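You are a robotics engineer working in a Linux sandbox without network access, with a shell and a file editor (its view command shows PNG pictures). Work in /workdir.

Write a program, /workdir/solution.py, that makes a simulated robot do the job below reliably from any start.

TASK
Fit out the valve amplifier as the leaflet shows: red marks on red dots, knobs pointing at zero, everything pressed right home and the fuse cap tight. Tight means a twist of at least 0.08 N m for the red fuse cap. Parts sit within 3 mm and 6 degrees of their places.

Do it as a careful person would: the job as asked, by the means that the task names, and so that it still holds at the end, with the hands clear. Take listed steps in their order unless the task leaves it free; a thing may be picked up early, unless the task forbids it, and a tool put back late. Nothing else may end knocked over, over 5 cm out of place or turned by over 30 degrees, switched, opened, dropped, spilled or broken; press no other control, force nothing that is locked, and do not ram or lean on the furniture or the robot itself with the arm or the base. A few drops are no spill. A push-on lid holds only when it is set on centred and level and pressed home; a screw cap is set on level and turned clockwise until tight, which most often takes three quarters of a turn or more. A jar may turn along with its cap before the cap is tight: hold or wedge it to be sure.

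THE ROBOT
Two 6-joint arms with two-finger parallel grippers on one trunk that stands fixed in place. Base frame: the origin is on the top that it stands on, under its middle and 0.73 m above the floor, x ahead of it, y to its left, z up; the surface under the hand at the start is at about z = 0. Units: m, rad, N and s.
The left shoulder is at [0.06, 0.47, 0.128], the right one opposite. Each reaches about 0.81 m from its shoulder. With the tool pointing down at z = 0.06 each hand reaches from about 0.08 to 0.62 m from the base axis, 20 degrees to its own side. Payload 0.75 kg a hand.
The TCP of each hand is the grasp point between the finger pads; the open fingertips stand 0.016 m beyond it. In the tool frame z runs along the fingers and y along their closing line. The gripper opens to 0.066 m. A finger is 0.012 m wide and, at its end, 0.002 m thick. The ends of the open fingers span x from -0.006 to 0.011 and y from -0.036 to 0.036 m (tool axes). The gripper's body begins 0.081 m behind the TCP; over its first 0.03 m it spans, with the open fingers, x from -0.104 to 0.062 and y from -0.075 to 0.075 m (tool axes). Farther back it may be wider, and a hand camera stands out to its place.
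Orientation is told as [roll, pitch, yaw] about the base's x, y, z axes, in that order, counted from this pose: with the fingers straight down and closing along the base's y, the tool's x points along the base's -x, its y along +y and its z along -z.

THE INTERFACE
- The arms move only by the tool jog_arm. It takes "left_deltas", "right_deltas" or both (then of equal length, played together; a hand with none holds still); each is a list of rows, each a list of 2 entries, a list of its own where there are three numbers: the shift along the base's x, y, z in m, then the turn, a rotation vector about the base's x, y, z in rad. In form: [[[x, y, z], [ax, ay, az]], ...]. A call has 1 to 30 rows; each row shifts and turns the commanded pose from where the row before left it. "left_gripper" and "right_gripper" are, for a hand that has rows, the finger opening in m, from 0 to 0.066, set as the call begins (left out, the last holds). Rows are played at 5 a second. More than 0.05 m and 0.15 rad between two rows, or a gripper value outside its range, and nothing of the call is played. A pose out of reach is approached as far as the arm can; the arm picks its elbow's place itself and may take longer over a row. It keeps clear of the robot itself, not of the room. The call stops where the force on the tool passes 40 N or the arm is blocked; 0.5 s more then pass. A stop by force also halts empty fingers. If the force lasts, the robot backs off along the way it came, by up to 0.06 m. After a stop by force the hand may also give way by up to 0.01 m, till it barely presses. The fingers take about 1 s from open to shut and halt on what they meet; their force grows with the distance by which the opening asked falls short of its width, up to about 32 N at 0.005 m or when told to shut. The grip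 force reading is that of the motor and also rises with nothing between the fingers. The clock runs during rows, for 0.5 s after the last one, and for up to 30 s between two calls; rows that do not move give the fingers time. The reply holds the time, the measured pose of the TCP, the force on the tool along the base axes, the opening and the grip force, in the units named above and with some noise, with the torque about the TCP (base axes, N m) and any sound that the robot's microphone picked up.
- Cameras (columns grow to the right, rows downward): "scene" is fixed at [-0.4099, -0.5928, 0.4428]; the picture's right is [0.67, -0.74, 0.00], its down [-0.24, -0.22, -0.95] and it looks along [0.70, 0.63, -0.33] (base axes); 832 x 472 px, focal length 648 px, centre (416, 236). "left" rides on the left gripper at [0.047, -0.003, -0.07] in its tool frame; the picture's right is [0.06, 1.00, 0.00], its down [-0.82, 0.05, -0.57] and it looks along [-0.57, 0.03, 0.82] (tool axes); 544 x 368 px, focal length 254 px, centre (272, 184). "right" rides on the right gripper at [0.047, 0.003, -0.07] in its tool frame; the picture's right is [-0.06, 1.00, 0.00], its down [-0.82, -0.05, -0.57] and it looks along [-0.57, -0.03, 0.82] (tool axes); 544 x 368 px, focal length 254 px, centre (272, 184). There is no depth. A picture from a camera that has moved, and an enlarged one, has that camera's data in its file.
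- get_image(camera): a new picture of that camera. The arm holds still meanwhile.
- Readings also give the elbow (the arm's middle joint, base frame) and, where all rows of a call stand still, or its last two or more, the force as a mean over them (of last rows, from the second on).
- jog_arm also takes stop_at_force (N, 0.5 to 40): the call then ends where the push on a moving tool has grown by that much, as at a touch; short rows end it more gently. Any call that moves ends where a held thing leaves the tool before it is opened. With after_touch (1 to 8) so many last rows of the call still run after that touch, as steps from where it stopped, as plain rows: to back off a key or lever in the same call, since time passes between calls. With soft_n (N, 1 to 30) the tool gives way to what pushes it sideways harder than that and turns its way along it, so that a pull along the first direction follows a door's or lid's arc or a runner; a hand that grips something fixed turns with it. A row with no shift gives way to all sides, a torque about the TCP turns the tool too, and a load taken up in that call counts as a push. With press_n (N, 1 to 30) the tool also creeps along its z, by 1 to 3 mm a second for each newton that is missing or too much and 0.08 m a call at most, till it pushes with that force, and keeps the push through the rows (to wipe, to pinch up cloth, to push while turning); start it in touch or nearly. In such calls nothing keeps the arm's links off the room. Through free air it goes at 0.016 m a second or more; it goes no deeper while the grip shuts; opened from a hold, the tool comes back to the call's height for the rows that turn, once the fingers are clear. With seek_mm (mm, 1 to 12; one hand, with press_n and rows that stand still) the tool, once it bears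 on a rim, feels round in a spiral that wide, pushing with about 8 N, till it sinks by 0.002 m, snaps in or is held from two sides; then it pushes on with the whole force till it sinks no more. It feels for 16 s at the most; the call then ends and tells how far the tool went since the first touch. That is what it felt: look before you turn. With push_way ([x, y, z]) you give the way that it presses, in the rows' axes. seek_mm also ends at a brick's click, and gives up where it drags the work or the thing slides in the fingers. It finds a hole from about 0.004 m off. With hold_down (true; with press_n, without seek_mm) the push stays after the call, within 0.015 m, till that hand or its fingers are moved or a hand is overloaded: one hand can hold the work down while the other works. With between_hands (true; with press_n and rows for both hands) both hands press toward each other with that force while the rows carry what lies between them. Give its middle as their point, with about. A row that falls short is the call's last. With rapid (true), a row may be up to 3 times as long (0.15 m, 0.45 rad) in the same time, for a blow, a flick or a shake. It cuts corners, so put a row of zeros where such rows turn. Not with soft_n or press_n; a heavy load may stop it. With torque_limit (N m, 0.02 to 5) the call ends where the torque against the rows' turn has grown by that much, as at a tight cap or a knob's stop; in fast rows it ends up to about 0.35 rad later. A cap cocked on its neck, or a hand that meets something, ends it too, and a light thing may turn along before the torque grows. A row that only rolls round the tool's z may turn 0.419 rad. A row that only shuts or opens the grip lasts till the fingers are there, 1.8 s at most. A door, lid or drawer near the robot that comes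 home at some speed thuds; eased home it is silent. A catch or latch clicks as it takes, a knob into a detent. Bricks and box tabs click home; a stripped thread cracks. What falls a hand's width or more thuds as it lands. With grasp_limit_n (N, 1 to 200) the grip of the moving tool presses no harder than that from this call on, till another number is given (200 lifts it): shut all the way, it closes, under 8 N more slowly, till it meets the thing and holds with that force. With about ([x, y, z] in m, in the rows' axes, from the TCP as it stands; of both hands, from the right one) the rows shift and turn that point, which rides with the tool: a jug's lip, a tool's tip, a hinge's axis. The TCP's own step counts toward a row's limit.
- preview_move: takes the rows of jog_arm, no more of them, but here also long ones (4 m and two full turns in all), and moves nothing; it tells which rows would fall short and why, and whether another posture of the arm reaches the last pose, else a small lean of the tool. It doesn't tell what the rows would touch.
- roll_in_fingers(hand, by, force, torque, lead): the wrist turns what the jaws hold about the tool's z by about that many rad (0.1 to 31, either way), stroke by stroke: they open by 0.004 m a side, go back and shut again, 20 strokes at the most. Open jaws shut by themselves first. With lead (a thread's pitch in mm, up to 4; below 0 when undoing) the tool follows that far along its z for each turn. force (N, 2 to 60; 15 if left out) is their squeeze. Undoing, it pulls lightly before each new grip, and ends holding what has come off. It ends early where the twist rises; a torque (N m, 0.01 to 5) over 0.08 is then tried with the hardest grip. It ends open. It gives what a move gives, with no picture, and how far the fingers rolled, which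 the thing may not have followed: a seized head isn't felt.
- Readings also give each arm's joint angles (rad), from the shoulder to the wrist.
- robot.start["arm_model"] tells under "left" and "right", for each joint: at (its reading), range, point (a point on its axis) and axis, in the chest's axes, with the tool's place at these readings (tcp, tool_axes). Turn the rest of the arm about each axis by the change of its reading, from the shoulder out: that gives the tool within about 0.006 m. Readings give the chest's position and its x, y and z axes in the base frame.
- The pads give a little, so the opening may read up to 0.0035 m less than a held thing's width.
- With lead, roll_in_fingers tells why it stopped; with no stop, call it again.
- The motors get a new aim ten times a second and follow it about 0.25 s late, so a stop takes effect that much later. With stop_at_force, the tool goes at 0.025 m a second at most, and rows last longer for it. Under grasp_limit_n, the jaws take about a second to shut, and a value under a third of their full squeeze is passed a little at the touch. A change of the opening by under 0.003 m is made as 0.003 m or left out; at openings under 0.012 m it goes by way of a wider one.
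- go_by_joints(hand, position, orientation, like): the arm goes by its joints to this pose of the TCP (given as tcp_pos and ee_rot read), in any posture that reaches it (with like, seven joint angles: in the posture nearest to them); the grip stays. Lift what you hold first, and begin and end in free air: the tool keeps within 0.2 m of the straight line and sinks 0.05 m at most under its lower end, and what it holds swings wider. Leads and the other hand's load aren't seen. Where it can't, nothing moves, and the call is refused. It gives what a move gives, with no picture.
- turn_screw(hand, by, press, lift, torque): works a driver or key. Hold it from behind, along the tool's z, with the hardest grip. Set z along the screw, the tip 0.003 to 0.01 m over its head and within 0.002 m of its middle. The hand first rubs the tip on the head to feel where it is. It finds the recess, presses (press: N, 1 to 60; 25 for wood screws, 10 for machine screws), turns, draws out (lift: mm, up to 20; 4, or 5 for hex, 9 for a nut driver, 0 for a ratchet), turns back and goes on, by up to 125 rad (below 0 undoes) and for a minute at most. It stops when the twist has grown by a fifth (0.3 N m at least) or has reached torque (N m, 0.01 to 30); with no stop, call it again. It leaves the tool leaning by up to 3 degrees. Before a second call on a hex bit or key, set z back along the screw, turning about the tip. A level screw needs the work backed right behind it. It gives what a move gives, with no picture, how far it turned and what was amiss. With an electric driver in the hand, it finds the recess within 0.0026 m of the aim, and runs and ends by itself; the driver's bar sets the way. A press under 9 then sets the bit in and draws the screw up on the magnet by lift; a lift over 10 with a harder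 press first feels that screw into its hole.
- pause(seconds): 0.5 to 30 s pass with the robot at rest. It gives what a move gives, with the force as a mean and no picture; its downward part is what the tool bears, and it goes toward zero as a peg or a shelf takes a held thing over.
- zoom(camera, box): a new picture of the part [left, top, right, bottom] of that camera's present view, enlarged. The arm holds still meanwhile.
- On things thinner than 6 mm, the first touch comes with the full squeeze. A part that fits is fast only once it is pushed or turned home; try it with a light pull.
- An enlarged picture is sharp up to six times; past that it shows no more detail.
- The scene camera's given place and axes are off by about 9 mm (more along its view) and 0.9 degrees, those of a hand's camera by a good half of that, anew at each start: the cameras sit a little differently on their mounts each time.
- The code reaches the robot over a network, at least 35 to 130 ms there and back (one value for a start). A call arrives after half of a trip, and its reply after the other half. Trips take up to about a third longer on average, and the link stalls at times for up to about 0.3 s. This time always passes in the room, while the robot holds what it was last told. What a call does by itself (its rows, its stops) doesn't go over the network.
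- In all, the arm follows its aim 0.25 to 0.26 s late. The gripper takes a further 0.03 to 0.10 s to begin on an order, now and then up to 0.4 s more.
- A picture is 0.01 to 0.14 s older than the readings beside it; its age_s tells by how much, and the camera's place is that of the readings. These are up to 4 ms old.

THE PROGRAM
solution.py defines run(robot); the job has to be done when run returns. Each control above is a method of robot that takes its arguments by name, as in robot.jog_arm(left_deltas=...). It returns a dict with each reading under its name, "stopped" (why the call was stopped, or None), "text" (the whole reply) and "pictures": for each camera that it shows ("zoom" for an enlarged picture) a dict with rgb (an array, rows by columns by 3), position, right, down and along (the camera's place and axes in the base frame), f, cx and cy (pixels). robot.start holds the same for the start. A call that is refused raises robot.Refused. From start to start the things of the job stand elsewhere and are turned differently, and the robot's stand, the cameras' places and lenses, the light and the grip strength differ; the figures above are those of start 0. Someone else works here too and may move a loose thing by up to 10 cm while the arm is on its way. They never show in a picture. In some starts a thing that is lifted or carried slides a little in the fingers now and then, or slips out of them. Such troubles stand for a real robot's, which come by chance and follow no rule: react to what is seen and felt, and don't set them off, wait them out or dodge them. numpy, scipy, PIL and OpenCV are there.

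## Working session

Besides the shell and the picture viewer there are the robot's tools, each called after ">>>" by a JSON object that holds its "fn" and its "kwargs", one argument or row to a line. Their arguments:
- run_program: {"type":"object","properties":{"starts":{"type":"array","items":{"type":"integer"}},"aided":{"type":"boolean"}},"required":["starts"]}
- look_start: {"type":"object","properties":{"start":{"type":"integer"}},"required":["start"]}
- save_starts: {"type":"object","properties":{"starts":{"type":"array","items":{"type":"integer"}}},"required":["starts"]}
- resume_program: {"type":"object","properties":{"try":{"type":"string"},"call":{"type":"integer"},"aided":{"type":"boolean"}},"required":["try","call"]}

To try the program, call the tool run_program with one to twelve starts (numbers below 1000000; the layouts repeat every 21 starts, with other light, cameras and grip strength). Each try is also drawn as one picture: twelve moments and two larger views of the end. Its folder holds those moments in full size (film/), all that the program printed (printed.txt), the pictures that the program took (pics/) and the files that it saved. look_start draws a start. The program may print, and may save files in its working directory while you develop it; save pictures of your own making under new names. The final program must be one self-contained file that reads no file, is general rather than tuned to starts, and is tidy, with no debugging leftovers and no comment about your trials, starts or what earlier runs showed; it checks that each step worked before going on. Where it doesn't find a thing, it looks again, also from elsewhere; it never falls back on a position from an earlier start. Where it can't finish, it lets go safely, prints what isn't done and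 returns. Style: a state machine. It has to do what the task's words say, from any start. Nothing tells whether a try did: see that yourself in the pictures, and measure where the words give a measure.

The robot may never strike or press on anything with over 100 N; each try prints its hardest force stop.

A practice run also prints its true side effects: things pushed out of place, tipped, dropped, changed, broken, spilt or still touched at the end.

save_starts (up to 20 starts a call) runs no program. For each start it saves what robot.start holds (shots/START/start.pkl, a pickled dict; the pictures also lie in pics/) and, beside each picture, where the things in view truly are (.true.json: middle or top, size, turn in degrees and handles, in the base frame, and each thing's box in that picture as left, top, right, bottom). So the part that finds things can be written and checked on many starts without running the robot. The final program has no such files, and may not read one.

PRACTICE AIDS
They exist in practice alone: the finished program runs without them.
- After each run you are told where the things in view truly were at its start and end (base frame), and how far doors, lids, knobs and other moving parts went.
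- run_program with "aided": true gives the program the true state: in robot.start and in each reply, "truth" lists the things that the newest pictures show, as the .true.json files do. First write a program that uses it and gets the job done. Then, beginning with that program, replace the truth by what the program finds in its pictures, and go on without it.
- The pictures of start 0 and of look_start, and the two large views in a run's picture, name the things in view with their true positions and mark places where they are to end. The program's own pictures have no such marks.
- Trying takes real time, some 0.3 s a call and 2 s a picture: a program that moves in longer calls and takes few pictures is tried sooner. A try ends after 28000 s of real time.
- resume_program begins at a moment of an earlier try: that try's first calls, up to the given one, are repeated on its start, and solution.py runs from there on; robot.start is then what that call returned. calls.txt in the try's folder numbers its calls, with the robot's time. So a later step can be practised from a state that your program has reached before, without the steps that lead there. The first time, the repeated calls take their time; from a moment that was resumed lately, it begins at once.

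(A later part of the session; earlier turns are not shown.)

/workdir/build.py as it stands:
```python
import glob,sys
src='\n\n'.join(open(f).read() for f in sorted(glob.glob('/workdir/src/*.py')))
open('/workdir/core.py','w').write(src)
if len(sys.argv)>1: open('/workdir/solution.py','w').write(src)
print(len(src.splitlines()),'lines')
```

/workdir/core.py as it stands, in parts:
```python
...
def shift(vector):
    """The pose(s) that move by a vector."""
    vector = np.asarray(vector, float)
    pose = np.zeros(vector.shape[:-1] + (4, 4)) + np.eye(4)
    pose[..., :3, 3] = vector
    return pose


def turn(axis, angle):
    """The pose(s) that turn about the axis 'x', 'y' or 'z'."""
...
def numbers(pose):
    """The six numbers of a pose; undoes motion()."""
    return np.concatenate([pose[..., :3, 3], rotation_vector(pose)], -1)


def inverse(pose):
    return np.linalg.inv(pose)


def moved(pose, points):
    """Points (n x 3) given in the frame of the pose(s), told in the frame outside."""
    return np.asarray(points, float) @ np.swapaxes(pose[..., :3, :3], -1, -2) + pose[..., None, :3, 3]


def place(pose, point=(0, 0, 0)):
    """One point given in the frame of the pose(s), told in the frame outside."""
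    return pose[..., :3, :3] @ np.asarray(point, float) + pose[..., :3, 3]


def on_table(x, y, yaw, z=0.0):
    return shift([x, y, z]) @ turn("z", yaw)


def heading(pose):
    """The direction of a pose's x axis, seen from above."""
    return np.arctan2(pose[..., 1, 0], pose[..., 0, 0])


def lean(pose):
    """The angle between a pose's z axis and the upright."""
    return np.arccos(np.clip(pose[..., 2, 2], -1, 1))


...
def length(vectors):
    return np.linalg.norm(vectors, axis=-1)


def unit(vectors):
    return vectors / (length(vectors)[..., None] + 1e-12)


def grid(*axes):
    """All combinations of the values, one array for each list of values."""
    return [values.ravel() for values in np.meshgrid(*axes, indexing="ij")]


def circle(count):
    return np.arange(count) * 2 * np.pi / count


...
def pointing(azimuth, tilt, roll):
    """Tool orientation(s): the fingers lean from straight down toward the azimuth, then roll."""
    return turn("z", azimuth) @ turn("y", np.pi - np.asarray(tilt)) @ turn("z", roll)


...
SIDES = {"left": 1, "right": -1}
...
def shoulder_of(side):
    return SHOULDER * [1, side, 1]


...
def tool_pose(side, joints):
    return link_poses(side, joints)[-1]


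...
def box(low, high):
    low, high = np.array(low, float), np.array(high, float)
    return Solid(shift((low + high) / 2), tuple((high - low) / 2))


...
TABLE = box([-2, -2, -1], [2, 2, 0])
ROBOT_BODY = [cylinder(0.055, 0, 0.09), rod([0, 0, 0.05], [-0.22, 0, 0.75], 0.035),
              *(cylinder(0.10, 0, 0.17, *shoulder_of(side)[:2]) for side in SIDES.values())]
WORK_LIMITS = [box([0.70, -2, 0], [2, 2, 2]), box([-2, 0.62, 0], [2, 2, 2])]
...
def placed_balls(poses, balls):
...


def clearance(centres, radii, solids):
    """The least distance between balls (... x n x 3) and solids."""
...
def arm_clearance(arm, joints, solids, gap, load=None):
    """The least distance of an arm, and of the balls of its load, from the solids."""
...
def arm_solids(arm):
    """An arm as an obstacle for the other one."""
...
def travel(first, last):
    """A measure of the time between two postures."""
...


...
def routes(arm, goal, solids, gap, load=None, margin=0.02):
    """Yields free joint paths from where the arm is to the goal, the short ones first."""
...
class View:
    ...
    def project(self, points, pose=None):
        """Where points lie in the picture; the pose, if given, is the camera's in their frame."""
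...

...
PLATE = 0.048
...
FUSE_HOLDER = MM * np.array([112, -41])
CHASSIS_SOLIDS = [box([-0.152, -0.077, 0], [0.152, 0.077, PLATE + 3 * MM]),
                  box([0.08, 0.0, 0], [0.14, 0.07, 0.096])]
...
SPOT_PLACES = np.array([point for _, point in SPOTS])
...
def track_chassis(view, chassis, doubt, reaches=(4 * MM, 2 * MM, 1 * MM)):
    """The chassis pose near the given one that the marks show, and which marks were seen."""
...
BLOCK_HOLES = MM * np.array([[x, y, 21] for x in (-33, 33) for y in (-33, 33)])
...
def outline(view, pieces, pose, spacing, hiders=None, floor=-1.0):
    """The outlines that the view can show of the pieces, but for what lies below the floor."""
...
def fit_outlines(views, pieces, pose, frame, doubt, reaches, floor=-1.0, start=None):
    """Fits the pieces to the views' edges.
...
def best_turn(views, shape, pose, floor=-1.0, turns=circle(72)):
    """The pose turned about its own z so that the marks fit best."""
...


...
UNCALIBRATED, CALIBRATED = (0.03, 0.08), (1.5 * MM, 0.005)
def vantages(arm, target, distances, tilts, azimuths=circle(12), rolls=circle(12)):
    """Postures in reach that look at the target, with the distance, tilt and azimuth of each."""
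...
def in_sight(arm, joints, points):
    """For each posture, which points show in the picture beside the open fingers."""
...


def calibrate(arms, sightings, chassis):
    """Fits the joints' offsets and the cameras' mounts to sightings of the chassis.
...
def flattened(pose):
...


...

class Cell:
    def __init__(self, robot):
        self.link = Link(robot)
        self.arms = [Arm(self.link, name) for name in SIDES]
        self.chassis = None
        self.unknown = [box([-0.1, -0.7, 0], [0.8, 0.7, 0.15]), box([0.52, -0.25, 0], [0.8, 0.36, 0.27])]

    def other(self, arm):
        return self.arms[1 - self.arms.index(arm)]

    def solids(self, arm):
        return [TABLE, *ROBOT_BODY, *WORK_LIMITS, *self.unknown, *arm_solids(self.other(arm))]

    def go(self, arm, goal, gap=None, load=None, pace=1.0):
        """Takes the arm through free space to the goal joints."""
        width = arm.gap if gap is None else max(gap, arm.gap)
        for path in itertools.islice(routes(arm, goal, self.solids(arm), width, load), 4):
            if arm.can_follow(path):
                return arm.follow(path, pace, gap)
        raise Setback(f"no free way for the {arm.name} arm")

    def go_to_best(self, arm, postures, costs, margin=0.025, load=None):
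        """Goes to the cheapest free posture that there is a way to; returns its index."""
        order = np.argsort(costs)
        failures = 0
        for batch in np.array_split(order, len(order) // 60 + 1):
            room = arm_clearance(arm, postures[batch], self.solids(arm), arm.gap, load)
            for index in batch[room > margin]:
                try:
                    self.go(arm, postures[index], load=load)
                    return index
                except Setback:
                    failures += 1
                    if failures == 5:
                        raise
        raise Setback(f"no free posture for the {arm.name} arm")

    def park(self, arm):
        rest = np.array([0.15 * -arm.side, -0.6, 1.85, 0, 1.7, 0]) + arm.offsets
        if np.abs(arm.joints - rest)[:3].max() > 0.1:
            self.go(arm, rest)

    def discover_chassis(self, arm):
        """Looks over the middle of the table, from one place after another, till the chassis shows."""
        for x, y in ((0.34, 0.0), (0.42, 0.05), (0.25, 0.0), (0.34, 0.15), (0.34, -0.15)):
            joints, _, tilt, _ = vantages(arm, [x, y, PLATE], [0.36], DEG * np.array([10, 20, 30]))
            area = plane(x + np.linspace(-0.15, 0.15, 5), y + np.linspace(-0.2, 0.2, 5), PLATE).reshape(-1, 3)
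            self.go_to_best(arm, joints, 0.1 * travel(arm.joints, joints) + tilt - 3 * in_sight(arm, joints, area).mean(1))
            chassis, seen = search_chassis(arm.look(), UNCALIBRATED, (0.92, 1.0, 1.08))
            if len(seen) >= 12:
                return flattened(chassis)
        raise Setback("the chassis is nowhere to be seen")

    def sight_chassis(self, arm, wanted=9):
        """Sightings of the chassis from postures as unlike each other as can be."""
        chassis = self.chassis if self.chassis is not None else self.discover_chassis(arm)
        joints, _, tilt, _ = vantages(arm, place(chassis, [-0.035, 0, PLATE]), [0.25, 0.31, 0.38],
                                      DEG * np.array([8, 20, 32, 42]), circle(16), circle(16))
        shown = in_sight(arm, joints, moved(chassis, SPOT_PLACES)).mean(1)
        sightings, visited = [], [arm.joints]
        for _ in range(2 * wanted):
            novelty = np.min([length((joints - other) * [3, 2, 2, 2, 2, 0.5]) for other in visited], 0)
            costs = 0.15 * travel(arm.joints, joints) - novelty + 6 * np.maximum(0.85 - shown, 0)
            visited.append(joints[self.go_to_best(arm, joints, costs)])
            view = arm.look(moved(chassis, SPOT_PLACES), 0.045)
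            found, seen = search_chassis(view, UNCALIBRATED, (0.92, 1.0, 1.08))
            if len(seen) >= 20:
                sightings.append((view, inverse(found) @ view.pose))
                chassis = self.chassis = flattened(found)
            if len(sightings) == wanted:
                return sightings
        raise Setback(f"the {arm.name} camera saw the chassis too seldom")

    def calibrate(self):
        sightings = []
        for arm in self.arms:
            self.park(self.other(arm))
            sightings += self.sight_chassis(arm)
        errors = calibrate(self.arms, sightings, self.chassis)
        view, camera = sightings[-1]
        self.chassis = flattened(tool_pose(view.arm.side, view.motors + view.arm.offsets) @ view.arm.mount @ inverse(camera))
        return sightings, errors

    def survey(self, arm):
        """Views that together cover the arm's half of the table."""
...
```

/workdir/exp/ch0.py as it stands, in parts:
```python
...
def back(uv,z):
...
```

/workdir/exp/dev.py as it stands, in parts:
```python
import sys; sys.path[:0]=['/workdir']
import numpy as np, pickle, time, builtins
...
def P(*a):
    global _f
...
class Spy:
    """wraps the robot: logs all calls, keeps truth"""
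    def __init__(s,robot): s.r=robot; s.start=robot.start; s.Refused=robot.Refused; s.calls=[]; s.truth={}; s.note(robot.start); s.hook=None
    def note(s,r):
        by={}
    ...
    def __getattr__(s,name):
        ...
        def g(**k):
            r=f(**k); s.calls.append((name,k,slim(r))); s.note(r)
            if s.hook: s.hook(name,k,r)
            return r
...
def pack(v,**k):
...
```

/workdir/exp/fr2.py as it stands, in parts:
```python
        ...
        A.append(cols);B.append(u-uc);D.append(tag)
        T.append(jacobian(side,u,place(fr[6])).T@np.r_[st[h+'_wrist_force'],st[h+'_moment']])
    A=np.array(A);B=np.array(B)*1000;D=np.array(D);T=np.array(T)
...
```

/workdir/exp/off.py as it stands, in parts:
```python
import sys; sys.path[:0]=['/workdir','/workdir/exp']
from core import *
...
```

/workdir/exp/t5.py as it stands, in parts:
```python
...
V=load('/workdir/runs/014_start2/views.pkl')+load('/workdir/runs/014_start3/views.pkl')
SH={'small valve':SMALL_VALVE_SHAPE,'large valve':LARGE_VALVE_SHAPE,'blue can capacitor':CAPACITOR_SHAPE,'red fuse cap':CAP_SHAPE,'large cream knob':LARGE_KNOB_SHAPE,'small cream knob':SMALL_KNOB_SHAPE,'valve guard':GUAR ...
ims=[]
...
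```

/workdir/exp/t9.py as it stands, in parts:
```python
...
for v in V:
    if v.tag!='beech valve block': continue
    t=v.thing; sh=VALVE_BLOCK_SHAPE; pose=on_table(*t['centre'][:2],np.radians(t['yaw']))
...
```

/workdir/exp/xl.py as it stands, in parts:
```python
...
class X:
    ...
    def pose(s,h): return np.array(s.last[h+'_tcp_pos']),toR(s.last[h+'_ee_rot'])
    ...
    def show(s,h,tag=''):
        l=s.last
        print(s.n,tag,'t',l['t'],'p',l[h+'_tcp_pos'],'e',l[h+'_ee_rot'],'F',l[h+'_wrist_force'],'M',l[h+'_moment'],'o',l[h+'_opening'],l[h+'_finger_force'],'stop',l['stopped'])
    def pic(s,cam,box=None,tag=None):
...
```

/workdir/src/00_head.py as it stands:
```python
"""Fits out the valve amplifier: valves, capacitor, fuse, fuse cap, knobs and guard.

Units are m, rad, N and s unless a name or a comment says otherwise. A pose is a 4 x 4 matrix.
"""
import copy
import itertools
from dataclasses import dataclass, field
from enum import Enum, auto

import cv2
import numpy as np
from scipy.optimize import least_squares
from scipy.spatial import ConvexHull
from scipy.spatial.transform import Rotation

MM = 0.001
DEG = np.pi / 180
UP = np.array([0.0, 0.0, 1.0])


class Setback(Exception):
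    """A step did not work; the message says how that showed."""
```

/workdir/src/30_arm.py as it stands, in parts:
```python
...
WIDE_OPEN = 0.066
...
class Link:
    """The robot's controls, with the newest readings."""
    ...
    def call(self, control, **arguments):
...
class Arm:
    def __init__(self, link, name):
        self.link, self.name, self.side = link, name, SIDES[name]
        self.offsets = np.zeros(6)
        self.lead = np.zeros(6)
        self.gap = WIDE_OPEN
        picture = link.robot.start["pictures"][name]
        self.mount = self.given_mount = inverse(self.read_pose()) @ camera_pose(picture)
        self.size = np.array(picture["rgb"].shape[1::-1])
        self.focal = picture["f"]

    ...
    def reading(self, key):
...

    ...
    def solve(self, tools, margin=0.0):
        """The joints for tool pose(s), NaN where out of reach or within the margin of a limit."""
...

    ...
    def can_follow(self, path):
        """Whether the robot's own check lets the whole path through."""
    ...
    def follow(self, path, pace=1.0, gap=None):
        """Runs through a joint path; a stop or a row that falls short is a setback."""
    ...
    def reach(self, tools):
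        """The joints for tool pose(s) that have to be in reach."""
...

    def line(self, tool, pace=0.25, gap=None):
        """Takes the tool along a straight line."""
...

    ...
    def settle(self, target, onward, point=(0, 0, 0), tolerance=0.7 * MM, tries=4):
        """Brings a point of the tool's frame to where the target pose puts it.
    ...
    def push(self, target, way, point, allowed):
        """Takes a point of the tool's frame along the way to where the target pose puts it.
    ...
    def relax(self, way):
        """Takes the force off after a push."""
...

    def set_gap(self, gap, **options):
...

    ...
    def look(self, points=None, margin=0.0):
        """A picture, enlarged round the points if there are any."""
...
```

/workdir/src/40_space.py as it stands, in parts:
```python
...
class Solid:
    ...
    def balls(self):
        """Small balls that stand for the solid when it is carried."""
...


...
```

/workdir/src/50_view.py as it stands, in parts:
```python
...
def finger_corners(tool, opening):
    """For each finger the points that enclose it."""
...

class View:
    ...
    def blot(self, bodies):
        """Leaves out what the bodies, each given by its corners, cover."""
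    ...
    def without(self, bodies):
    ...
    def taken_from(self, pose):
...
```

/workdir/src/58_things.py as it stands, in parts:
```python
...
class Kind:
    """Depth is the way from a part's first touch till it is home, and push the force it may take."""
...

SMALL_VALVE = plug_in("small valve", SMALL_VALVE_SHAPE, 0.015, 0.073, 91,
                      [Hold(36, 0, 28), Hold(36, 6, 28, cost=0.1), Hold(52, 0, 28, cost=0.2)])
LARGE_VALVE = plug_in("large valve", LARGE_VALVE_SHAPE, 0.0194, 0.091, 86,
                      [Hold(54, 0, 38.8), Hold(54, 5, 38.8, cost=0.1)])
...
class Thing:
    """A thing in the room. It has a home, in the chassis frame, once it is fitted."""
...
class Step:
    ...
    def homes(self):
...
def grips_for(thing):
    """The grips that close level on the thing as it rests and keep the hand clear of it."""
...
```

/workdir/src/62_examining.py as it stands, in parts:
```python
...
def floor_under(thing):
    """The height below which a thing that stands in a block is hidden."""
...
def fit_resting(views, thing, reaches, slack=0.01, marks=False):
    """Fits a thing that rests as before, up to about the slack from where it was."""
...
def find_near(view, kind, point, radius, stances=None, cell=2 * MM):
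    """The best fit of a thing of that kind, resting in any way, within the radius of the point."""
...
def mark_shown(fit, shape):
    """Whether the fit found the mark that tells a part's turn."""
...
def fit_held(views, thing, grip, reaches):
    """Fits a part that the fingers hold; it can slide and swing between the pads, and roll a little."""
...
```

```bash
cd /workdir && python3 - <<'E'
s=open('src/70_cell.py').read()
i=s.index('class Cell:'); j=s.index('    def discover_chassis')
s=s[:i]+'''class Cell:
    def __init__(self, robot):
        self.link = Link(robot)
        self.arms = [Arm(self.link, name) for name in SIDES]
        self.chassis = None
        self.things = []
        self.unseen = [box([-0.1, -0.7, 0], [0.8, 0.7, 0.15]), box([0.52, -0.25, 0], [0.8, 0.36, 0.27])]

    def other(self, arm):
        return self.arms[1 - self.arms.index(arm)]

    def nearest(self, point):
        return min(self.arms, key=lambda arm: length(point - shoulder_of(arm.side)))

    def of_kind(self, kind):
        return [thing for thing in self.things if thing.kind is kind]

    def set_chassis(self, pose):
        self.chassis = pose
        for thing in self.things:
            if thing.home is not None:
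                thing.pose = pose @ thing.home

    def furniture(self, but=None):
        """The solids that stand on the table."""
        held = [arm.held for arm in self.arms]
        solids = [solid for thing in self.things if thing is not but and thing not in held for solid in thing.solids]
        if self.chassis is not None:
            solids += [solid.at(self.chassis) for solid in CHASSIS_SOLIDS]
        return [*solids, *ROBOT_BODY, *WORK_LIMITS, *self.unseen]

    def solids(self, arm):
        other = self.other(arm)
        carried = other.carried().solids if other.held else []
        return [TABLE, *self.furniture(), *arm_solids(other, other.joints), *carried]

    def go(self, arm, goal, gap=None, more=()):
        """Takes the arm through free space to the goal joints."""
        width = arm.gap if gap is None else max(gap, arm.gap)
        for path in itertools.islice(routes(arm, goal, [*self.solids(arm), *more], width, arm.load), 4):
            if arm.can_follow(path):
                return arm.follow(path, 0.7 if arm.held else 1.0, gap)
        raise Setback(f"no free way for the {arm.name} arm")

    def go_to_best(self, arm, postures, costs, more=(), margin=0.025):
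        """Goes to the cheapest free posture that there is a way to; returns its index."""
        order = np.argsort(costs)
        gap = None if arm.held else WIDE_OPEN
        failures = 0
        for batch in np.array_split(order, len(order) // 60 + 1):
            room = arm_clearance(arm, postures[batch], [*self.solids(arm), *more], gap or arm.gap, arm.load)
            for index in batch[room > margin]:
                try:
                    self.go(arm, postures[index], gap)
                    return index
                except Setback:
                    failures += 1
                    if failures == 5 or arm.has_lost_hold():
                        raise
        raise Setback(f"no free posture for the {arm.name} arm")

    def park(self, arm):
        rest = np.array([0.15 * -arm.side, -0.6, 1.85, 0, 1.7, 0]) + arm.offsets
        if np.abs(arm.joints - rest)[:3].max() > 0.1:
            self.go(arm, rest)

    def sees(self, arm, joints, points, but=None, more=()):
        """For each posture, which of the points show in the picture with nothing in front of them."""
        eyes, which = np.unique(place(tool_pose(arm.side, joints) @ arm.mount).round(3), axis=0, return_inverse=True)
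        steps = np.geomspace(0.008, 0.2, 18)[:, None]
        rays = points[:, None] + unit(eyes[:, None] - points)[:, :, None] * steps
        clear = clearance(rays, np.zeros(len(steps)), [*self.furniture(but), *more]) > 0
        return clear[which.ravel()] & in_sight(arm, joints, points)

'''+s[j:]
open('src/70_cell.py','w').write(s)
s=open('src/30_arm.py').read()
s=s.replace('''        self.gap = WIDE_OPEN
''','''        self.gap = WIDE_OPEN
        self.held = self.grip = None
''',1)
s=s.replace('''    # Reach
''','''    # What it holds

    def carried(self):
        """The held thing, with its pose brought up to date."""
        self.held.pose = self.tool @ inverse(self.grip.pose)
        return self.held

    @property
    def load(self):
        """The held thing as balls in the tool's frame."""
        return None if self.held is None else np.column_stack(placed_balls(inverse(self.grip.pose), self.held.kind.balls))

    def has_lost_hold(self):
        return self.held is not None and self.opening < max(self.grip.width - 0.012, 1.2 * MM)

    # Reach
''',1)
open('src/30_arm.py','w').write(s)
E
cat > src/74_planning.py <<'E'
# ------------------------------------------------------------------------------------------------
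# Planning a part's way home. Where no one grip suits both ends, the part is set down on the way
# (a valve in the block, anything else on the table) and taken again, by either hand.
# ------------------------------------------------------------------------------------------------

STAND_OFF = 0.06
LEG_COST = 1.5


def hold_costs(cell, arm, thing, places, grips, rise):
    """How ill each grip suits the thing at each place: places by grips, infinite where it can't be done.

    The hand has to be able to come and go along its fingers, and to lift the thing by the rise.
    """
    at = places[:, None] @ np.array([grip.pose for grip in grips])
    costs = np.full(at.shape[:2], np.inf)
    rows, columns = np.nonzero(np.isfinite(arm.solve(at, 0.03)[..., 0]))
    at = at[rows, columns]
    joints = arm.solve(np.array([at, shift(UP * rise) @ at, at @ shift(-UP * STAND_OFF)]), 0.03)
    fine = np.ptp(joints, axis=0).max(-1) < 0.9
    gaps = np.array([grip.gap for grip in grips])[columns]
    for gap in np.unique(gaps):
        some = fine & (gaps == gap)
        room = arm_clearance(arm, joints[:, some], cell.furniture(thing), gap).min(0)
        over_table = arm_clearance(arm, joints[0, some], [TABLE], gap)
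        leeway = arm.leeway(joints[:, some]).min(0)
        awkward = np.maximum(1 - leeway / 0.25, 0) ** 2 + np.maximum(1 - room / 0.012, 0) * 1.5
        costs[rows[some], columns[some]] = np.where((room > 1.5 * MM) & (over_table > 0.5 * MM), awkward, np.inf)
    return costs + [grip.cost for grip in grips]


def fitting_costs(cell, arm, thing, step, grips):
    """As hold_costs, at the step's homes; the hand's own camera should see the part from its side."""
    poses = np.array([grip.pose for grip in grips])
    eyes = place(poses @ arm.mount)
    costs = np.maximum(1 - length(eyes[:, :2]) / 0.04, 0) * 0.6 + [grip.cost for grip in grips]
    if thing.kind in PLUG_INS:
        costs += 0.25 * (1 + unit(eyes[:, :2])[:, 1])
    if thing.kind is CAP:
        costs += np.where(poses[:, 2, 2] > -np.cos(5 * DEG), np.inf, 0)
    rise = thing.kind.depth + thing.kind.headroom
    return costs + hold_costs(cell, arm, thing, cell.chassis @ step.homes, grips, rise)


def resting_places(cell, thing):
    """The poses in which the thing can be set down."""
    others = [other.middle for other in cell.things if other is not thing and other.kind.holds]
    if thing.kind in PLUG_INS:
        holes = [hole for block in cell.of_kind(VALVE_BLOCK) for hole in moved(block.pose, BLOCK_HOLES)
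                 if all(length((hole - middle)[:2]) > 0.03 for middle in others)]
        return np.array([shift(hole) @ turn("z", yaw) @ shift([0, -MM, 0]) for hole in holes for yaw in circle(24)])
    if thing.kind is FUSE:
        return np.array([block.pose @ shift(UP * 5 * MM) @ turn("z", yaw)
                         for block in cell.of_kind(FUSE_BLOCK) for yaw in circle(12)])
    x, y, yaw = grid(np.arange(0.11, 0.52, 0.03), np.arange(-0.33, 0.34, 0.03), circle(12))
    poses = on_table(x, y, yaw) @ thing.kind.stances[0].pose
    free = clearance(*placed_balls(poses, thing.kind.balls), cell.furniture(thing)) > 0.022
    chosen = np.flatnonzero(free)
    return poses[np.random.default_rng(0).permutation(chosen)[:400]]


def cheapest(grips, costs, count):
    return [grips[index] for index in np.argsort(costs)[:count] if np.isfinite(costs[index])]


class Plan:
    """The places where a part could be set down, and what it costs to get it home from each."""

    def __init__(self, cell, thing, step):
        self.cell, self.thing, self.step = cell, thing, step
        self.rests = resting_places(cell, thing).reshape(-1, 4, 4)
        self.remaining = None

    def costs_from_rests(self):
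        if self.remaining is None:
            grips = grips_for(Thing(self.thing.kind, np.eye(4)))
            tables, endings = [], []
            for arm in self.cell.arms:
                costs = fitting_costs(self.cell, arm, self.thing, self.step, grips).min(0)
                useful = cheapest(grips, costs, 30) + cheapest(grips, [grip.cost for grip in grips], 72)[::6]
                tables.append(hold_costs(self.cell, arm, self.thing, self.rests, useful, STAND_OFF))
                endings.append(fitting_costs(self.cell, arm, self.thing, self.step, useful).min(0))
            table, ending = np.hstack(tables), np.concatenate(endings)
            for _ in range(2):
                self.remaining = LEG_COST + (table + ending).min(1)
                ending = np.minimum(ending, (table + self.remaining[:, None]).min(0, initial=np.inf))
        return self.remaining

    def endings(self, arm, grips, by_way_of_rests):
        """For each grip, the cost of going on to each home, and then to each resting place."""
        costs = fitting_costs(self.cell, arm, self.thing, self.step, grips)
        if not by_way_of_rests:
            return costs
        via = hold_costs(self.cell, arm, self.thing, self.rests, grips, STAND_OFF) + self.costs_from_rests()[:, None]
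        return np.vstack([costs, via])

    def choose_grip(self):
        """The arm and the grip with which to take the part from where it rests."""
        grips, options = grips_for(self.thing), []
        for by_way_of_rests in (False, True):
            for arm in self.cell.arms:
                first = hold_costs(self.cell, arm, self.thing, self.thing.pose[None], grips, STAND_OFF)[0]
                order = np.argsort(first)[:min(np.isfinite(first).sum(), 60 if by_way_of_rests else len(grips))]
                if len(order):
                    total = first[order] + self.endings(arm, [grips[index] for index in order], by_way_of_rests).min(0)
                    options.append((total.min(), arm, grips[order[total.argmin()]]))
            cost, arm, grip = min(options, key=lambda option: option[0], default=(np.inf, None, None))
            if cost < LEG_COST + 0.3:
                break
        if not np.isfinite(cost):
            raise Setback(f"no hand can take the {self.thing.kind.name} from where it is")
        trace("grip", cost=cost, arm=arm, grip=grip)
        return arm, grip

    def choose_place(self, arm):
        """Where the held part is to go: its home in the chassis frame and None, or None and a resting pose."""
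        costs = self.endings(arm, [arm.grip], self.remaining is not None)[:, 0]
        if not np.isfinite(costs.min()):
            costs = self.endings(arm, [arm.grip], True)[:, 0]
        if not np.isfinite(costs.min()):
            raise Setback(f"there is no place for the {self.thing.kind.name} as it is held")
        index = costs.argmin() - len(self.step.turns)
        trace("place", cost=costs.min(), index=index)
        return (self.step.homes[index], None) if index < 0 else (None, self.rests[index])
E
cat > src/80_handling.py <<'E'
# ------------------------------------------------------------------------------------------------
# Looking closely, taking and setting down
# ------------------------------------------------------------------------------------------------

def close_look(cell, arm, thing, margin=0.02):
    """A picture enlarged round a thing at rest."""
    corners = moved(thing.pose, np.vstack([solid.balls()[:, :3] for solid in thing.kind.solids]))
    view = arm.look(corners, margin)
    return view.without(arm.carried().bodies) if arm.held else view


def go_and_look(cell, arm, thing, tilts, liking=None):
    """Looks at a thing from close by; liking rates the directions (from the thing) to look from."""
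    distance = max(0.2, 2.0 * length(np.ptp(thing.kind.shape.corners, axis=0)))
    joints, far, tilt, azimuth = vantages(arm, thing.middle, distance * np.array([1, 1.3]), DEG * np.array(tilts))
    if not len(joints):
        raise Setback(f"the {arm.name} camera cannot get at the {thing.kind.name}")
    points = moved(thing.pose, thing.kind.balls[:, :3])
    points = points[points[:, 2] > floor_under(thing)][::max(1, len(points) // 12)]
    costs = 0.12 * travel(arm.joints, joints) + far - 2 * cell.sees(arm, joints, points, thing).mean(1)
    costs += tilt if liking is None else -liking(-pointing(azimuth, tilt, 0)[:, :3, 2])
    cell.go_to_best(arm, joints, costs)
    return close_look(cell, arm, thing, 0.03)


def locate(cell, arm, thing):
    """Finds the thing's pose from above; returns the view."""
    view = go_and_look(cell, arm, thing, (5, 20, 35, 50))
    fit = find_near(view, thing.kind, thing.middle, 0.016)
    trace("locate", view=view, thing=thing, fit=fit)
    if fit.score < GOOD_FIT:
        raise Missing(thing)
    thing.pose = fit.pose
    return view


def find_mark(cell, arm, thing, view):
    """Finds how a part is turned about its axis, from as many sides as it takes."""
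    shape, views = thing.kind.shape, [view]
    facing = place(thing.pose @ turn("z", circle(36)), [0, -1, 0]) - place(thing.pose)
    unseen = np.ones(len(facing))
    for _ in range(4):
        turned = Thing(thing.kind, best_turn(views, shape, thing.pose, floor_under(thing)))
        fit = fit_resting(views, turned, (2 * MM, 1.2 * MM), marks=True)
        trace("mark", view=views[-1], thing=thing, fit=fit)
        if mark_shown(fit, shape):
            thing.pose = fit.pose
            return True
        unseen *= np.where(facing @ unit(place(views[-1].pose) - thing.middle) > 0.4, 0.2, 1.0)
        views.append(go_and_look(cell, arm, thing, (20, 35, 50, 60),
                                 lambda ways: 4 * (ways @ facing.T > 0.45) @ unseen / unseen.sum()))
    return False


def regrip(thing, grip):
    """The grip on a thing whose pose has been corrected, still closing level."""
    grips = [other for other in grips_for(thing) if (other.width, other.height) == (grip.width, grip.height)]
    return min(grips, key=lambda other: length(numbers(inverse(other.pose) @ grip.pose)))


def take(cell, arm, thing, grip):
    """Takes hold of a thing at rest, after a last look from just before it, and lifts it."""
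    cell.park(cell.other(arm))
    for _ in range(3):
        cell.go(arm, arm.reach(thing.pose @ grip.pose @ shift(-UP * STAND_OFF)), WIDE_OPEN)
        view = close_look(cell, arm, thing, 0.012)
        fit = fit_resting([view], thing, (5 * MM, 3 * MM, 1.5 * MM), 4 * MM)
        trace("last look", view=view, thing=thing, fit=fit)
        if fit.score < GOOD_FIT:
            raise Missing(thing)
        strayed, thing.pose = length(place(fit.pose) - place(thing.pose)), fit.pose
        if strayed < 6 * MM:
            break
    target = thing.pose @ grip.pose
    onward = target[:3, 2]
    arm.line(shift(-onward * 0.025) @ target, gap=grip.gap)
    arm.line(target, 0.15)
    arm.settle(target, onward, tolerance=1.2 * MM, tries=2)
    arm.set_gap(0.0)
    trace("closed", arm=arm, thing=thing, grip=grip, target=target)
    if not grip.width - 6 * MM < arm.opening < grip.width + 3 * MM:
        raise Setback(f"the fingers shut to {arm.opening / MM:.0f} mm on the {thing.kind.name}")
    arm.held, arm.grip = thing, copy.copy(grip)
    arm.grip.pose = inverse(thing.pose) @ arm.tool
    arm.line(shift(UP * STAND_OFF) @ arm.tool, 0.2)
    check_hold(arm)


def check_hold(arm):
    """Finds with the hand's own camera how the part sits in the fingers."""
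    thing = arm.carried()
    if arm.has_lost_hold():
        raise Setback(f"the {thing.kind.name} slipped out of the fingers")
    view = arm.look(moved(thing.pose, thing.kind.balls[:, :3]), 0.01)
    fit = fit_held([view], thing, arm.grip, (5 * MM, 3 * MM, 1.5 * MM))
    trace("held", view=view, thing=thing, fit=fit, arm=arm)
    if fit.score >= GOOD_FIT:
        arm.grip.pose = inverse(fit.pose) @ arm.tool


def let_go(arm):
    """Opens the fingers and draws them back."""
    arm.carried()
    gap, arm.held = arm.grip.gap, None
    arm.set_gap(gap)
    arm.line(arm.tool @ shift(-UP * STAND_OFF), 0.2)


def set_down(cell, arm, rest):
    """Sets the held part down in a resting pose."""
    thing = arm.held
    cell.go(arm, arm.reach(shift(UP * STAND_OFF) @ rest @ arm.grip.pose))
    check_hold(arm)
    sunk = max(thing.kind.stances[0].floor - moved(rest, thing.kind.shape.corners)[:, 2].min(), 0)
    foot = place(inverse(arm.grip.pose), UP * thing.kind.shape.corners[:, 2].min())
    above = shift(UP * (sunk + 5 * MM)) @ rest @ arm.grip.pose
    arm.line(above, 0.15)
    arm.settle(above, -UP, foot)
    trace("above rest", arm=arm, thing=thing, rest=rest)
    left = arm.push(shift(-UP * 4 * MM) @ rest @ arm.grip.pose, -UP, foot, lambda _: 6.0)
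    arm.relax(-UP)
    if left > 8 * MM:
        arm.line(shift(UP * 0.03) @ arm.tool, 0.15)
        raise Setback(f"the {thing.kind.name} met something {left / MM - 4:.0f} mm above its resting place")
    let_go(arm)
    thing.pose = rest
E
cat > src/84_inserting.py <<'E'
# ------------------------------------------------------------------------------------------------
# Fitting a part to the chassis. One hand holds it, and both cameras see it with the chassis.
# ------------------------------------------------------------------------------------------------

HOVER, OVERSHOOT = 4 * MM, 3 * MM


class Insertion:
    def __init__(self, cell, arm, home):
        self.cell, self.arm, self.home = cell, arm, home
        self.watcher, self.thing, self.kind = cell.other(arm), arm.held, arm.held.kind
        self.chassis = cell.chassis
        self.tip = UP * self.kind.shape.corners[:, 2].min()

    def tool_at(self, height):
        return self.chassis @ shift(UP * height) @ self.home @ self.arm.grip.pose

    @property
    def down(self):
        return -self.chassis[:3, 2]

    @property
    def foot(self):
        """The part's lowest point in the tool's frame."""
        return place(inverse(self.arm.grip.pose), self.tip)

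    def arrive(self):
        """Brings the part over its place, and the other camera to where it can watch."""
        cell, arm = self.cell, self.arm
        cell.park(self.watcher)
        cell.go(arm, arm.reach(self.tool_at(self.kind.depth + self.kind.headroom)))
        check_hold(arm)
        stops = [arm.joints, *arm.reach(np.array([self.tool_at(0), self.tool_at(0) @ shift(-UP * STAND_OFF)]))]
        holder = [solid for joints in stops for solid in arm_solids(arm, joints)]
        home = self.chassis @ self.home
        points = moved(home, self.kind.balls[:, :3] * [1, 1, 0] + UP * (self.kind.depth + HOVER))
        points = np.unique(points.round(3), axis=0)
        joints, far, tilt, azimuth = vantages(self.watcher, place(home, UP * 0.02), [0.2, 0.25, 0.31, 0.38, 0.45],
                                              DEG * np.array([35, 45, 55, 65]), circle(24), circle(8))
        hiders = arm_solids(arm, arm.reach(self.tool_at(self.kind.depth)))
        part = cell.sees(self.watcher, joints, points, more=hiders).mean(1)
        marks = cell.sees(self.watcher, joints, moved(self.chassis, SPOT_PLACES[::2] + UP * 2 * MM), more=hiders).mean(1)
        front = np.cos(azimuth - heading(home) - np.pi / 2) * (self.kind in PLUG_INS)
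        costs = 3 * far + 1.5 * np.abs(tilt - 55 * DEG) - 3 * part - 1.5 * marks - 0.3 * front
        cell.go_to_best(self.watcher, joints, costs + 0.05 * travel(self.watcher.joints, joints), holder)

    def registered_view(self, arm):
        """A view of the part's place, and the chassis as that camera sees it."""
        home = self.chassis @ self.home
        near = SPOT_PLACES[np.argsort(length(SPOT_PLACES - place(self.home)))[:26]]
        points = np.vstack([moved(self.chassis, near), moved(self.thing.pose, self.kind.balls[:, :3]), place(home)])
        view = arm.look(points, 0.008)
        if arm is not self.arm:
            view.blot(finger_corners(self.arm.tool, self.arm.opening))
        others = [body for thing in self.cell.things if thing.home is not None and thing is not self.thing
                  for body in thing.bodies]
        bare = view.without(others + self.thing.bodies)
        chassis, seen = track_chassis(bare, self.chassis, CALIBRATED)
        if self.kind in (FUSE, CAP):
            holder = chassis @ shift([*FUSE_HOLDER, PLATE])
            fit = fit_outlines([bare], HOLDER_SHAPE.body, holder, holder, [2 * MM, 2 * MM, 0.5 * MM, 1e-4, 1e-4, 1e-4],
                               (3 * MM, 1.5 * MM))
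            trace("holder", view=bare, fit=fit, thing=Thing(Kind("holder", HOLDER_SHAPE, [], []), holder))
            if fit.score >= GOOD_FIT:
                return view, fit.pose @ inverse(holder) @ chassis, len(seen) + 6
        return view, chassis, len(seen)

    def measure(self, reaches=(3 * MM, 1.5 * MM, MM)):
        """Finds the part and the chassis anew; returns the part's pose in the frame of its home."""
        self.arm.carried()
        (own, own_chassis, own_count), (side, side_chassis, side_count) = map(self.registered_view, (self.arm, self.watcher))
        if max(own_count, side_count) < 8:
            raise Missing(None)
        self.chassis = own_chassis if own_count >= 6 else side_chassis
        self.cell.set_chassis(flattened(self.chassis))
        views = [own, side.taken_from(self.chassis @ inverse(side_chassis) @ side.pose)][:2 if side_count >= 6 else 1]
        fit = fit_held(views, self.thing, self.arm.grip, reaches)
        error = inverse(self.chassis @ self.home) @ fit.pose
        trace("measure", views=views, thing=self.thing, fit=fit, counts=(own_count, side_count), error=error, arm=self.arm,
              chassis=self.chassis)
        if fit.score < 0.8 * GOOD_FIT:
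            raise Setback(f"the {self.kind.name} does not show where the fingers should hold it")
        self.thing.pose = fit.pose
        self.arm.grip.pose = inverse(fit.pose) @ self.arm.tool
        return error

    def align(self):
        """Brings the part's tip just over its place."""
        self.measure((5 * MM, 3 * MM, 1.5 * MM))
        height = self.kind.depth + HOVER
        self.arm.line(self.tool_at(self.kind.depth + self.kind.headroom - 5 * MM), 0.15)
        self.arm.line(self.tool_at(height), 0.12)
        for _ in range(5):
            self.arm.settle(self.tool_at(height), self.down, self.foot, 0.5 * MM)
            error = self.measure()
            if length(place(error, self.tip)[:2]) < 0.6 * MM and lean(error) < 1.5 * DEG and abs(heading(error)) < 2 * DEG:
                return

    def press(self):
        """Pushes the part in; returns how far short of home it stopped."""
        def allowed(left):
            return min(self.kind.push, 12.0) if left - OVERSHOOT > self.kind.depth - 2.5 * MM else self.kind.push

        left = self.arm.push(self.tool_at(-OVERSHOOT), self.down, self.foot, allowed)
        self.arm.relax(self.down)
        return left - OVERSHOOT
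E
python3 - <<'E'
s=open('/workdir/src/00_head.py').read()
s+='''

class Missing(Setback):
    """A thing, or with None the chassis, is not where it was."""

    def __init__(self, thing):
        super().__init__(f"the {thing.kind.name if thing else 'chassis'} is not where it was")
        self.thing = thing
'''
open('/workdir/src/00_head.py','w').write(s)
E
cat > exp/harness.py <<'E'
import sys; sys.path[:0]=['/workdir','/workdir/exp']
import core
from core import *
from dev import *
import os
NAMES={'small valve':SMALL_VALVE,'large valve':LARGE_VALVE,'blue can capacitor':CAPACITOR,'red fuse cap':CAP,'large cream knob':LARGE_KNOB,'small cream knob':SMALL_KNOB,'valve guard':GUARD,'beech valve block':VALVE_BLOCK,'beech fuse block':FUSE_BLOCK,'ceramic fuse':FUSE,'leaflet':LEAFLET}
COL={'dark':(0,255,0),'bright':(0,200,255),'red':(255,255,0),'blue':(255,255,0),'wood':(0,80,255),'cream':(255,0,255),'any':(255,0,255)}
class T: n=0; robot=None; f=None
def shot(v,tag,pieces=None,pose=None,label='',floor=-1,chassis=None):
    im=np.ascontiguousarray((255*(v.rgb/255)**0.75*(0.75+0.25*v.free[...,None])).astype(np.uint8))
    def dot(p,c,r=0.7): cv2.circle(im,(int(p[0]*16),int(p[1]*16)),int(r*16),c,-1,cv2.LINE_AA,4)
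    if pieces:
        L=outline(v,pieces,pose,2*MM,floor=floor)
        for p,o in zip(L.pixels,L.owners): dot(p,COL[pieces[o].look])
    if chassis is not None:
        for p in v.project(moved(chassis,SPOT_PLACES)):
            if abs(p).max()<2000: dot(p,(255,128,0))
    T.n+=1; cv2.putText(im,'%d %s %s'%(T.n,tag,label),(3,14),0,0.5,(255,255,0),1,cv2.LINE_AA)
    os.makedirs('t',exist_ok=True); cv2.imwrite('t/%03d.jpg'%T.n,im[...,::-1],[1,88]); return T.n
def keep(**k):
    if T.f is None: T.f=open('records.pkl','wb')
    pickle.dump(k,T.f); T.f.flush()
def n6(pose): x=numbers(pose); return np.r_[x[:3]*1000,np.degrees(x[3:])].round(1)
def now(): return '[%d|%.0f]'%(len(T.robot.calls),T.robot.t)
def trace(tag,**k):
    if 'fit' in k:
        f,th=k['fit'],k['thing']; views=k.get('views') or [k['view']]
        pieces=th.kind.shape.pieces if len(f.support)==len(th.kind.shape.pieces) else th.kind.shape.body
        ns=[shot(v,tag,pieces,f.pose,'%s %.2f'%(th.kind.name,f.score),chassis=k.get('chassis')) for v in views]
        arm=k.get('arm')
        keep(tag=tag,n=ns,views=[pack(v) for v in views],kind=th.kind.name,prior=th.pose,pose=f.pose,score=f.score,grip=arm and arm.grip and vars(arm.grip).copy(),chassis=k.get('chassis'))
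        extra=''
        if tag=='measure': extra=' counts %s ERR %s'%(k['counts'],n6(k['error']@shift(UP*th.kind.shape.corners[:,2].min())))
        if tag=='mark': i=len(th.kind.shape.body); extra=' mark %.2f %.0f'%(f.support[i],f.amount[i]*1000)
        P(now(),tag,ns,th.kind.name,'%.2f'%f.score,'d',n6(inverse(th.pose)@f.pose),extra)
    elif tag=='push':
        a=k['arm']; P('   push F%.0f left %.1f'%(k['force'],k['left']*1000),(k['miss']*1000).round(1),a.reading('wrist_force'),k['reply']['stopped'] or '',k['reply'].get('sound') or '')
    elif tag=='grip':
        g=k['grip']; z=g.pose[:3,2]; P(now(),'grip',k['arm'].name,'cost %.2f h%.0f w%.0f tilt %.0f eye'%(k['cost'],g.height*1000,g.width*1000,np.degrees(np.arccos(-z[2]))),(place(g.pose@k['arm'].mount)*1000).round())
    elif tag=='closed':
        a=k['arm']; P(now(),'closed %.1f F %.1f miss'%(a.opening*1000,a.reading('finger_force')),n6(inverse(k['target'])@a.tool))
    elif tag=='above rest':
        a=k['arm']; P(now(),tag,n6(inverse(k['rest'])@a.carried().pose))
    else: P(now(),tag,{a:(round(float(b),3) if isinstance(b,(float,np.floating)) else b) for a,b in k.items()})
core.trace=trace
def seed(cell,truth):
    cell.things=[]
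    for t in truth:
        if t['name'] in NAMES:
            k=NAMES[t['name']]; st=k.stances[t['tilt']>45]
            cell.things.append(Thing(k,on_table(*t['centre'][:2],np.radians(t['yaw']))@st.pose))
    cell.unseen=[box([0,-0.8,0],[0.8,-0.375,0.035]),box([0.44,-0.8,0],[0.8,-0.42,0.15])]
E
python3 - <<'E'
s=open('/workdir/exp/dev.py').read()
s=s.replace("s.hook=None\n","s.hook=None; s.t=robot.start.get('t',0)\n",1).replace("s.note(r)\n            if","s.note(r); s.t=r.get('t',s.t)\n            if")
open('/workdir/exp/dev.py','w').write(s)
E
cat > solution.py <<'E'
import sys; sys.path[:0]=['/workdir','/workdir/exp']
from harness import *
@guarded
def run(robot):
    T.robot=robot
    c=Cell(robot); c.calibrate(); seen={}
    def hook(n,k,r):
        for t in r.get('truth') or []: seen[t['name'],round(t['centre'][0],2),round(t['centre'][1],2)]=t
    robot.hook=hook; V=[]
    for a in c.arms[::-1]:
        c.park(c.other(a)); V+=c.survey(a)
    for a in c.arms: c.park(a)
    c.arms[0].set_gap(0.066)
    pickle.dump(dict(truth=list(seen.values()),cal=[(a.offsets,a.mount,a.lead) for a in c.arms],chassis=c.chassis,call=len(robot.calls),views=[pack(v) for v in V],start=robot.start),open('state.pkl','wb'))
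    print('calls',len(robot.calls))
E
python3 build.py && python3 -c "import core"
```

```text
1899 lines
```

>>> {"fn": "run_program", "kwargs": {
  "starts": [24,21],
  "aided": true
}}

```text
start 24: the program ran to its end; ended at 183 s after 108 calls; force stops 0; side effects: none; picture: runs/016_start24/film.png
truly, at the start (base frame, m): amplifier chassis middle [0.361, 0.006, 0.048], turned -85.0 degrees; small valve middle [0.163, 0.281, 0.015], turned -21.0 degrees; small valve middle [0.219, 0.139, 0.015], turned 9.0 degrees; large valve middle [0.338, 0.237, 0.059], turned -105.0 degrees; blue can capacitor middle [0.433, 0.294, 0.017], turned 26.0 degrees; red fuse cap middle [0.199, -0.287, 0.011], turned 103.0 degrees; large cream knob middle [0.037, 0.081, 0.01], turned 114.0 degrees; small cream knob middle [0.2, 0.023, 0.01], turned 140.0 degrees; valve guard middle [0.34, -0.283, 0.032], turned -70.0 degrees; beech fuse block middle [0.179, -0.133, 0.008], turned -87.0 degrees; beech valve block middle [0.305, 0.27, 0.011], turned -90.0 degrees; leaflet middle [0.582, 0.029, 0.133], turned -91.0 degrees; green dotted key middle [0.365, -0.398, 0.009], turned -89.0 degrees; purple dotted key middle [0.365, -0.452, 0.009], turned -90.0 degrees; black key middle [0.22, -0.445, 0.015], turned -89.0 degrees; orange dotted key middle [0.365, -0.506, 0.009], turned -91.0 degrees
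truly, at the end (base frame, m): amplifier chassis middle [0.361, 0.006, 0.048], turned -85.0 degrees; small valve middle [0.163, 0.281, 0.015], turned -21.0 degrees; small valve middle [0.219, 0.139, 0.015], turned 9.0 degrees; large valve middle [0.338, 0.237, 0.059], turned -105.0 degrees; blue can capacitor middle [0.433, 0.294, 0.017], turned 26.0 degrees; red fuse cap middle [0.199, -0.287, 0.011], turned 103.0 degrees; large cream knob middle [0.037, 0.081, 0.01], turned 114.0 degrees; small cream knob middle [0.2, 0.023, 0.01], turned 140.0 degrees; valve guard middle [0.34, -0.283, 0.032], turned -70.0 degrees; black key middle [0.22, -0.445, 0.015], turned -89.0 degrees; black key middle [0.22, -0.5, 0.015], turned -92.0 degrees; purple dotted key middle [0.365, -0.452, 0.009], turned -90.0 degrees; black key middle [0.22, -0.555, 0.015], turned -86.0 degrees; green dotted key middle [0.365, -0.398, 0.009], turned -89.0 degrees; orange dotted key middle [0.365, -0.506, 0.009], turned -91.0 degrees; blue dotted key middle [0.365, -0.56, 0.009], turned -89.0 degrees
calls 108

start 21: the program ran to its end; ended at 172 s after 109 calls; force stops 0; side effects: none; picture: runs/016_start21/film.png
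truly, at the start (base frame, m): amplifier chassis middle [0.266, -0.027, 0.048], turned 5.0 degrees; small valve middle [0.262, 0.395, 0.015], turned -65.0 degrees; small valve middle [0.2, 0.278, 0.015], turned -8.0 degrees; large valve middle [0.355, 0.233, 0.059], turned -102.0 degrees; blue can capacitor middle [0.47, 0.301, 0.017], turned -174.0 degrees; red fuse cap middle [0.202, -0.296, 0.011], turned 122.0 degrees; large cream knob middle [0.06, 0.183, 0.01], turned -142.0 degrees; small cream knob middle [0.109, 0.122, 0.01], turned 1.0 degrees; valve guard middle [0.38, -0.244, 0.032], turned 57.0 degrees; beech valve block middle [0.321, 0.265, 0.011], turned -87.0 degrees; leaflet middle [0.584, 0.02, 0.133], turned -90.0 degrees; beech fuse block middle [0.212, -0.198, 0.008], turned -58.0 degrees; green dotted key middle [0.365, -0.398, 0.009], turned -89.0 degrees
truly, at the end (base frame, m): amplifier chassis middle [0.266, -0.027, 0.048], turned 5.0 degrees; ceramic fuse middle [0.212, -0.198, 0.021], turned -58.0 degrees; small valve middle [0.262, 0.395, 0.015], turned -65.0 degrees; small valve middle [0.2, 0.278, 0.015], turned -8.0 degrees; large valve middle [0.355, 0.233, 0.059], turned -102.0 degrees; blue can capacitor middle [0.47, 0.301, 0.017], turned -174.0 degrees; red fuse cap middle [0.202, -0.296, 0.011], turned 122.0 degrees; large cream knob middle [0.06, 0.183, 0.01], turned -142.0 degrees; small cream knob middle [0.109, 0.122, 0.01], turned 1.0 degrees; valve guard middle [0.38, -0.244, 0.032], turned 57.0 degrees; black key middle [0.22, -0.445, 0.015], turned -89.0 degrees; black key middle [0.22, -0.5, 0.015], turned -92.0 degrees; purple dotted key middle [0.365, -0.452, 0.009], turned -90.0 degrees; green dotted key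 middle [0.365, -0.398, 0.009], turned -89.0 degrees; black key middle [0.22, -0.555, 0.015], turned -86.0 degrees; orange dotted key middle [0.365, -0.506, 0.009], turned -91.0 degrees
calls 109
```

```bash
cd /workdir && cat >> exp/harness.py <<'E'
def restore(robot,path):
    T.robot=robot; S=pickle.load(open('/workdir/runs/%s/state.pkl'%path,'rb')); now_=robot.start; robot.start=S['start']
    c=Cell(robot); c.link.readings=now_
    for a,(o,m,l) in zip(c.arms,S['cal']): a.offsets,a.mount,a.lead=o,m,l
    c.chassis=S['chassis']; seed(c,S['truth']); return c,S
def simple_step(c,step,thing=None):
    thing=thing or min([t for t in c.of_kind(step.kind) if t.home is None],key=lambda t:lean(t.pose))
    for leg in range(4):
        arm=c.nearest(thing.middle); c.park(c.other(arm))
        for b in c.of_kind(VALVE_BLOCK)*(step.kind in PLUG_INS and leg==0): locate(c,arm,b)
        v=locate(c,arm,thing)
        if thing.kind.shape.marks: P('mark found',find_mark(c,arm,thing,v))
        t0=time.process_time(); plan=Plan(c,thing,step); arm,grip=plan.choose_grip(); P('plan cpu',time.process_time()-t0)
        take(c,arm,thing,grip)
        home,rest=plan.choose_place(arm)
        if home is None: set_down(c,arm,rest); continue
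        ins=Insertion(c,arm,home); ins.arrive(); ins.align(); P('short',ins.press()); ins.measure()
        if step.kind is CAP:
            r=c.link.call('roll_in_fingers',hand=arm.name,by=9.0,force=20,torque=0.12,lead=1.5); P(r['text'])
        let_go(arm); thing.home=home; c.set_chassis(c.chassis)
        shot(close_look(c,ins.watcher,thing),'after',thing.kind.shape.pieces,thing.pose)
        return
E
cat > solution.py <<'E'
import sys; sys.path[:0]=['/workdir','/workdir/exp']
from harness import *
@guarded
def run(robot):
    c,S=restore(robot,'016_start24')
    for t in c.of_kind(LEAFLET): P(t.pose)
    for step in STEPS[:1]: simple_step(c,step)
E
tail -3 runs/016_start24/calls.txt
```

```text
106 179.1 s preview_move
107 181.6 s jog_arm
108 183.0 s jog_arm
```

>>> {"fn": "resume_program", "kwargs": {
  "try": "016_start24",
  "call": 108,
  "aided": true
}}

```text
start 24: the program ran to its end; ended at 191 s after 10 calls; force stops 0; side effects: none; picture: runs/017_start24/film.png
truly, at the start (base frame, m): amplifier chassis middle [0.361, 0.006, 0.048], turned -85.0 degrees; small valve middle [0.163, 0.281, 0.015], turned -21.0 degrees; small valve middle [0.219, 0.139, 0.015], turned 9.0 degrees; large valve middle [0.338, 0.237, 0.059], turned -105.0 degrees; blue can capacitor middle [0.433, 0.294, 0.017], turned 26.0 degrees; red fuse cap middle [0.199, -0.287, 0.011], turned 103.0 degrees; large cream knob middle [0.037, 0.081, 0.01], turned 114.0 degrees; small cream knob middle [0.2, 0.023, 0.01], turned 140.0 degrees; valve guard middle [0.34, -0.283, 0.032], turned -70.0 degrees; beech fuse block middle [0.179, -0.133, 0.008], turned -87.0 degrees; beech valve block middle [0.305, 0.27, 0.011], turned -90.0 degrees; leaflet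 middle [0.582, 0.029, 0.133], turned -91.0 degrees; green dotted key middle [0.365, -0.398, 0.009], turned -89.0 degrees; purple dotted key middle [0.365, -0.452, 0.009], turned -90.0 degrees; black key middle [0.22, -0.445, 0.015], turned -89.0 degrees; orange dotted key middle [0.365, -0.506, 0.009], turned -91.0 degrees
truly, at the end (base frame, m): amplifier chassis middle [0.361, 0.006, 0.048], turned -85.0 degrees; small valve middle [0.163, 0.281, 0.015], turned -21.0 degrees; small valve middle [0.219, 0.139, 0.015], turned 9.0 degrees; large valve middle [0.338, 0.237, 0.059], turned -105.0 degrees; blue can capacitor middle [0.433, 0.294, 0.017], turned 26.0 degrees; red fuse cap middle [0.199, -0.287, 0.011], turned 103.0 degrees; large cream knob middle [0.037, 0.081, 0.01], turned 114.0 degrees; small cream knob middle [0.2, 0.023, 0.01], turned 140.0 degrees; valve guard middle [0.34, -0.283, 0.032], turned -70.0 degrees; beech valve block middle [0.305, 0.27, 0.011], turned -90.0 degrees; black key middle [0.22, -0.445, 0.015], turned -89.0 degrees; black key middle [0.22, -0.5, 0.015], turned -92.0 degrees; purple dotted key middle [0.365, -0.452, 0.009], turned -90.0 degrees; black key middle [0.22, -0.555, 0.015], turned -86.0 degrees; green dotted key middle [0.365, -0.398, 0.009], turned -89.0 degrees; orange dotted key middle [0.365, -0.506, 0.009], turned -91.0 degrees
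EXC core.Setback: no free way for the left arm
```

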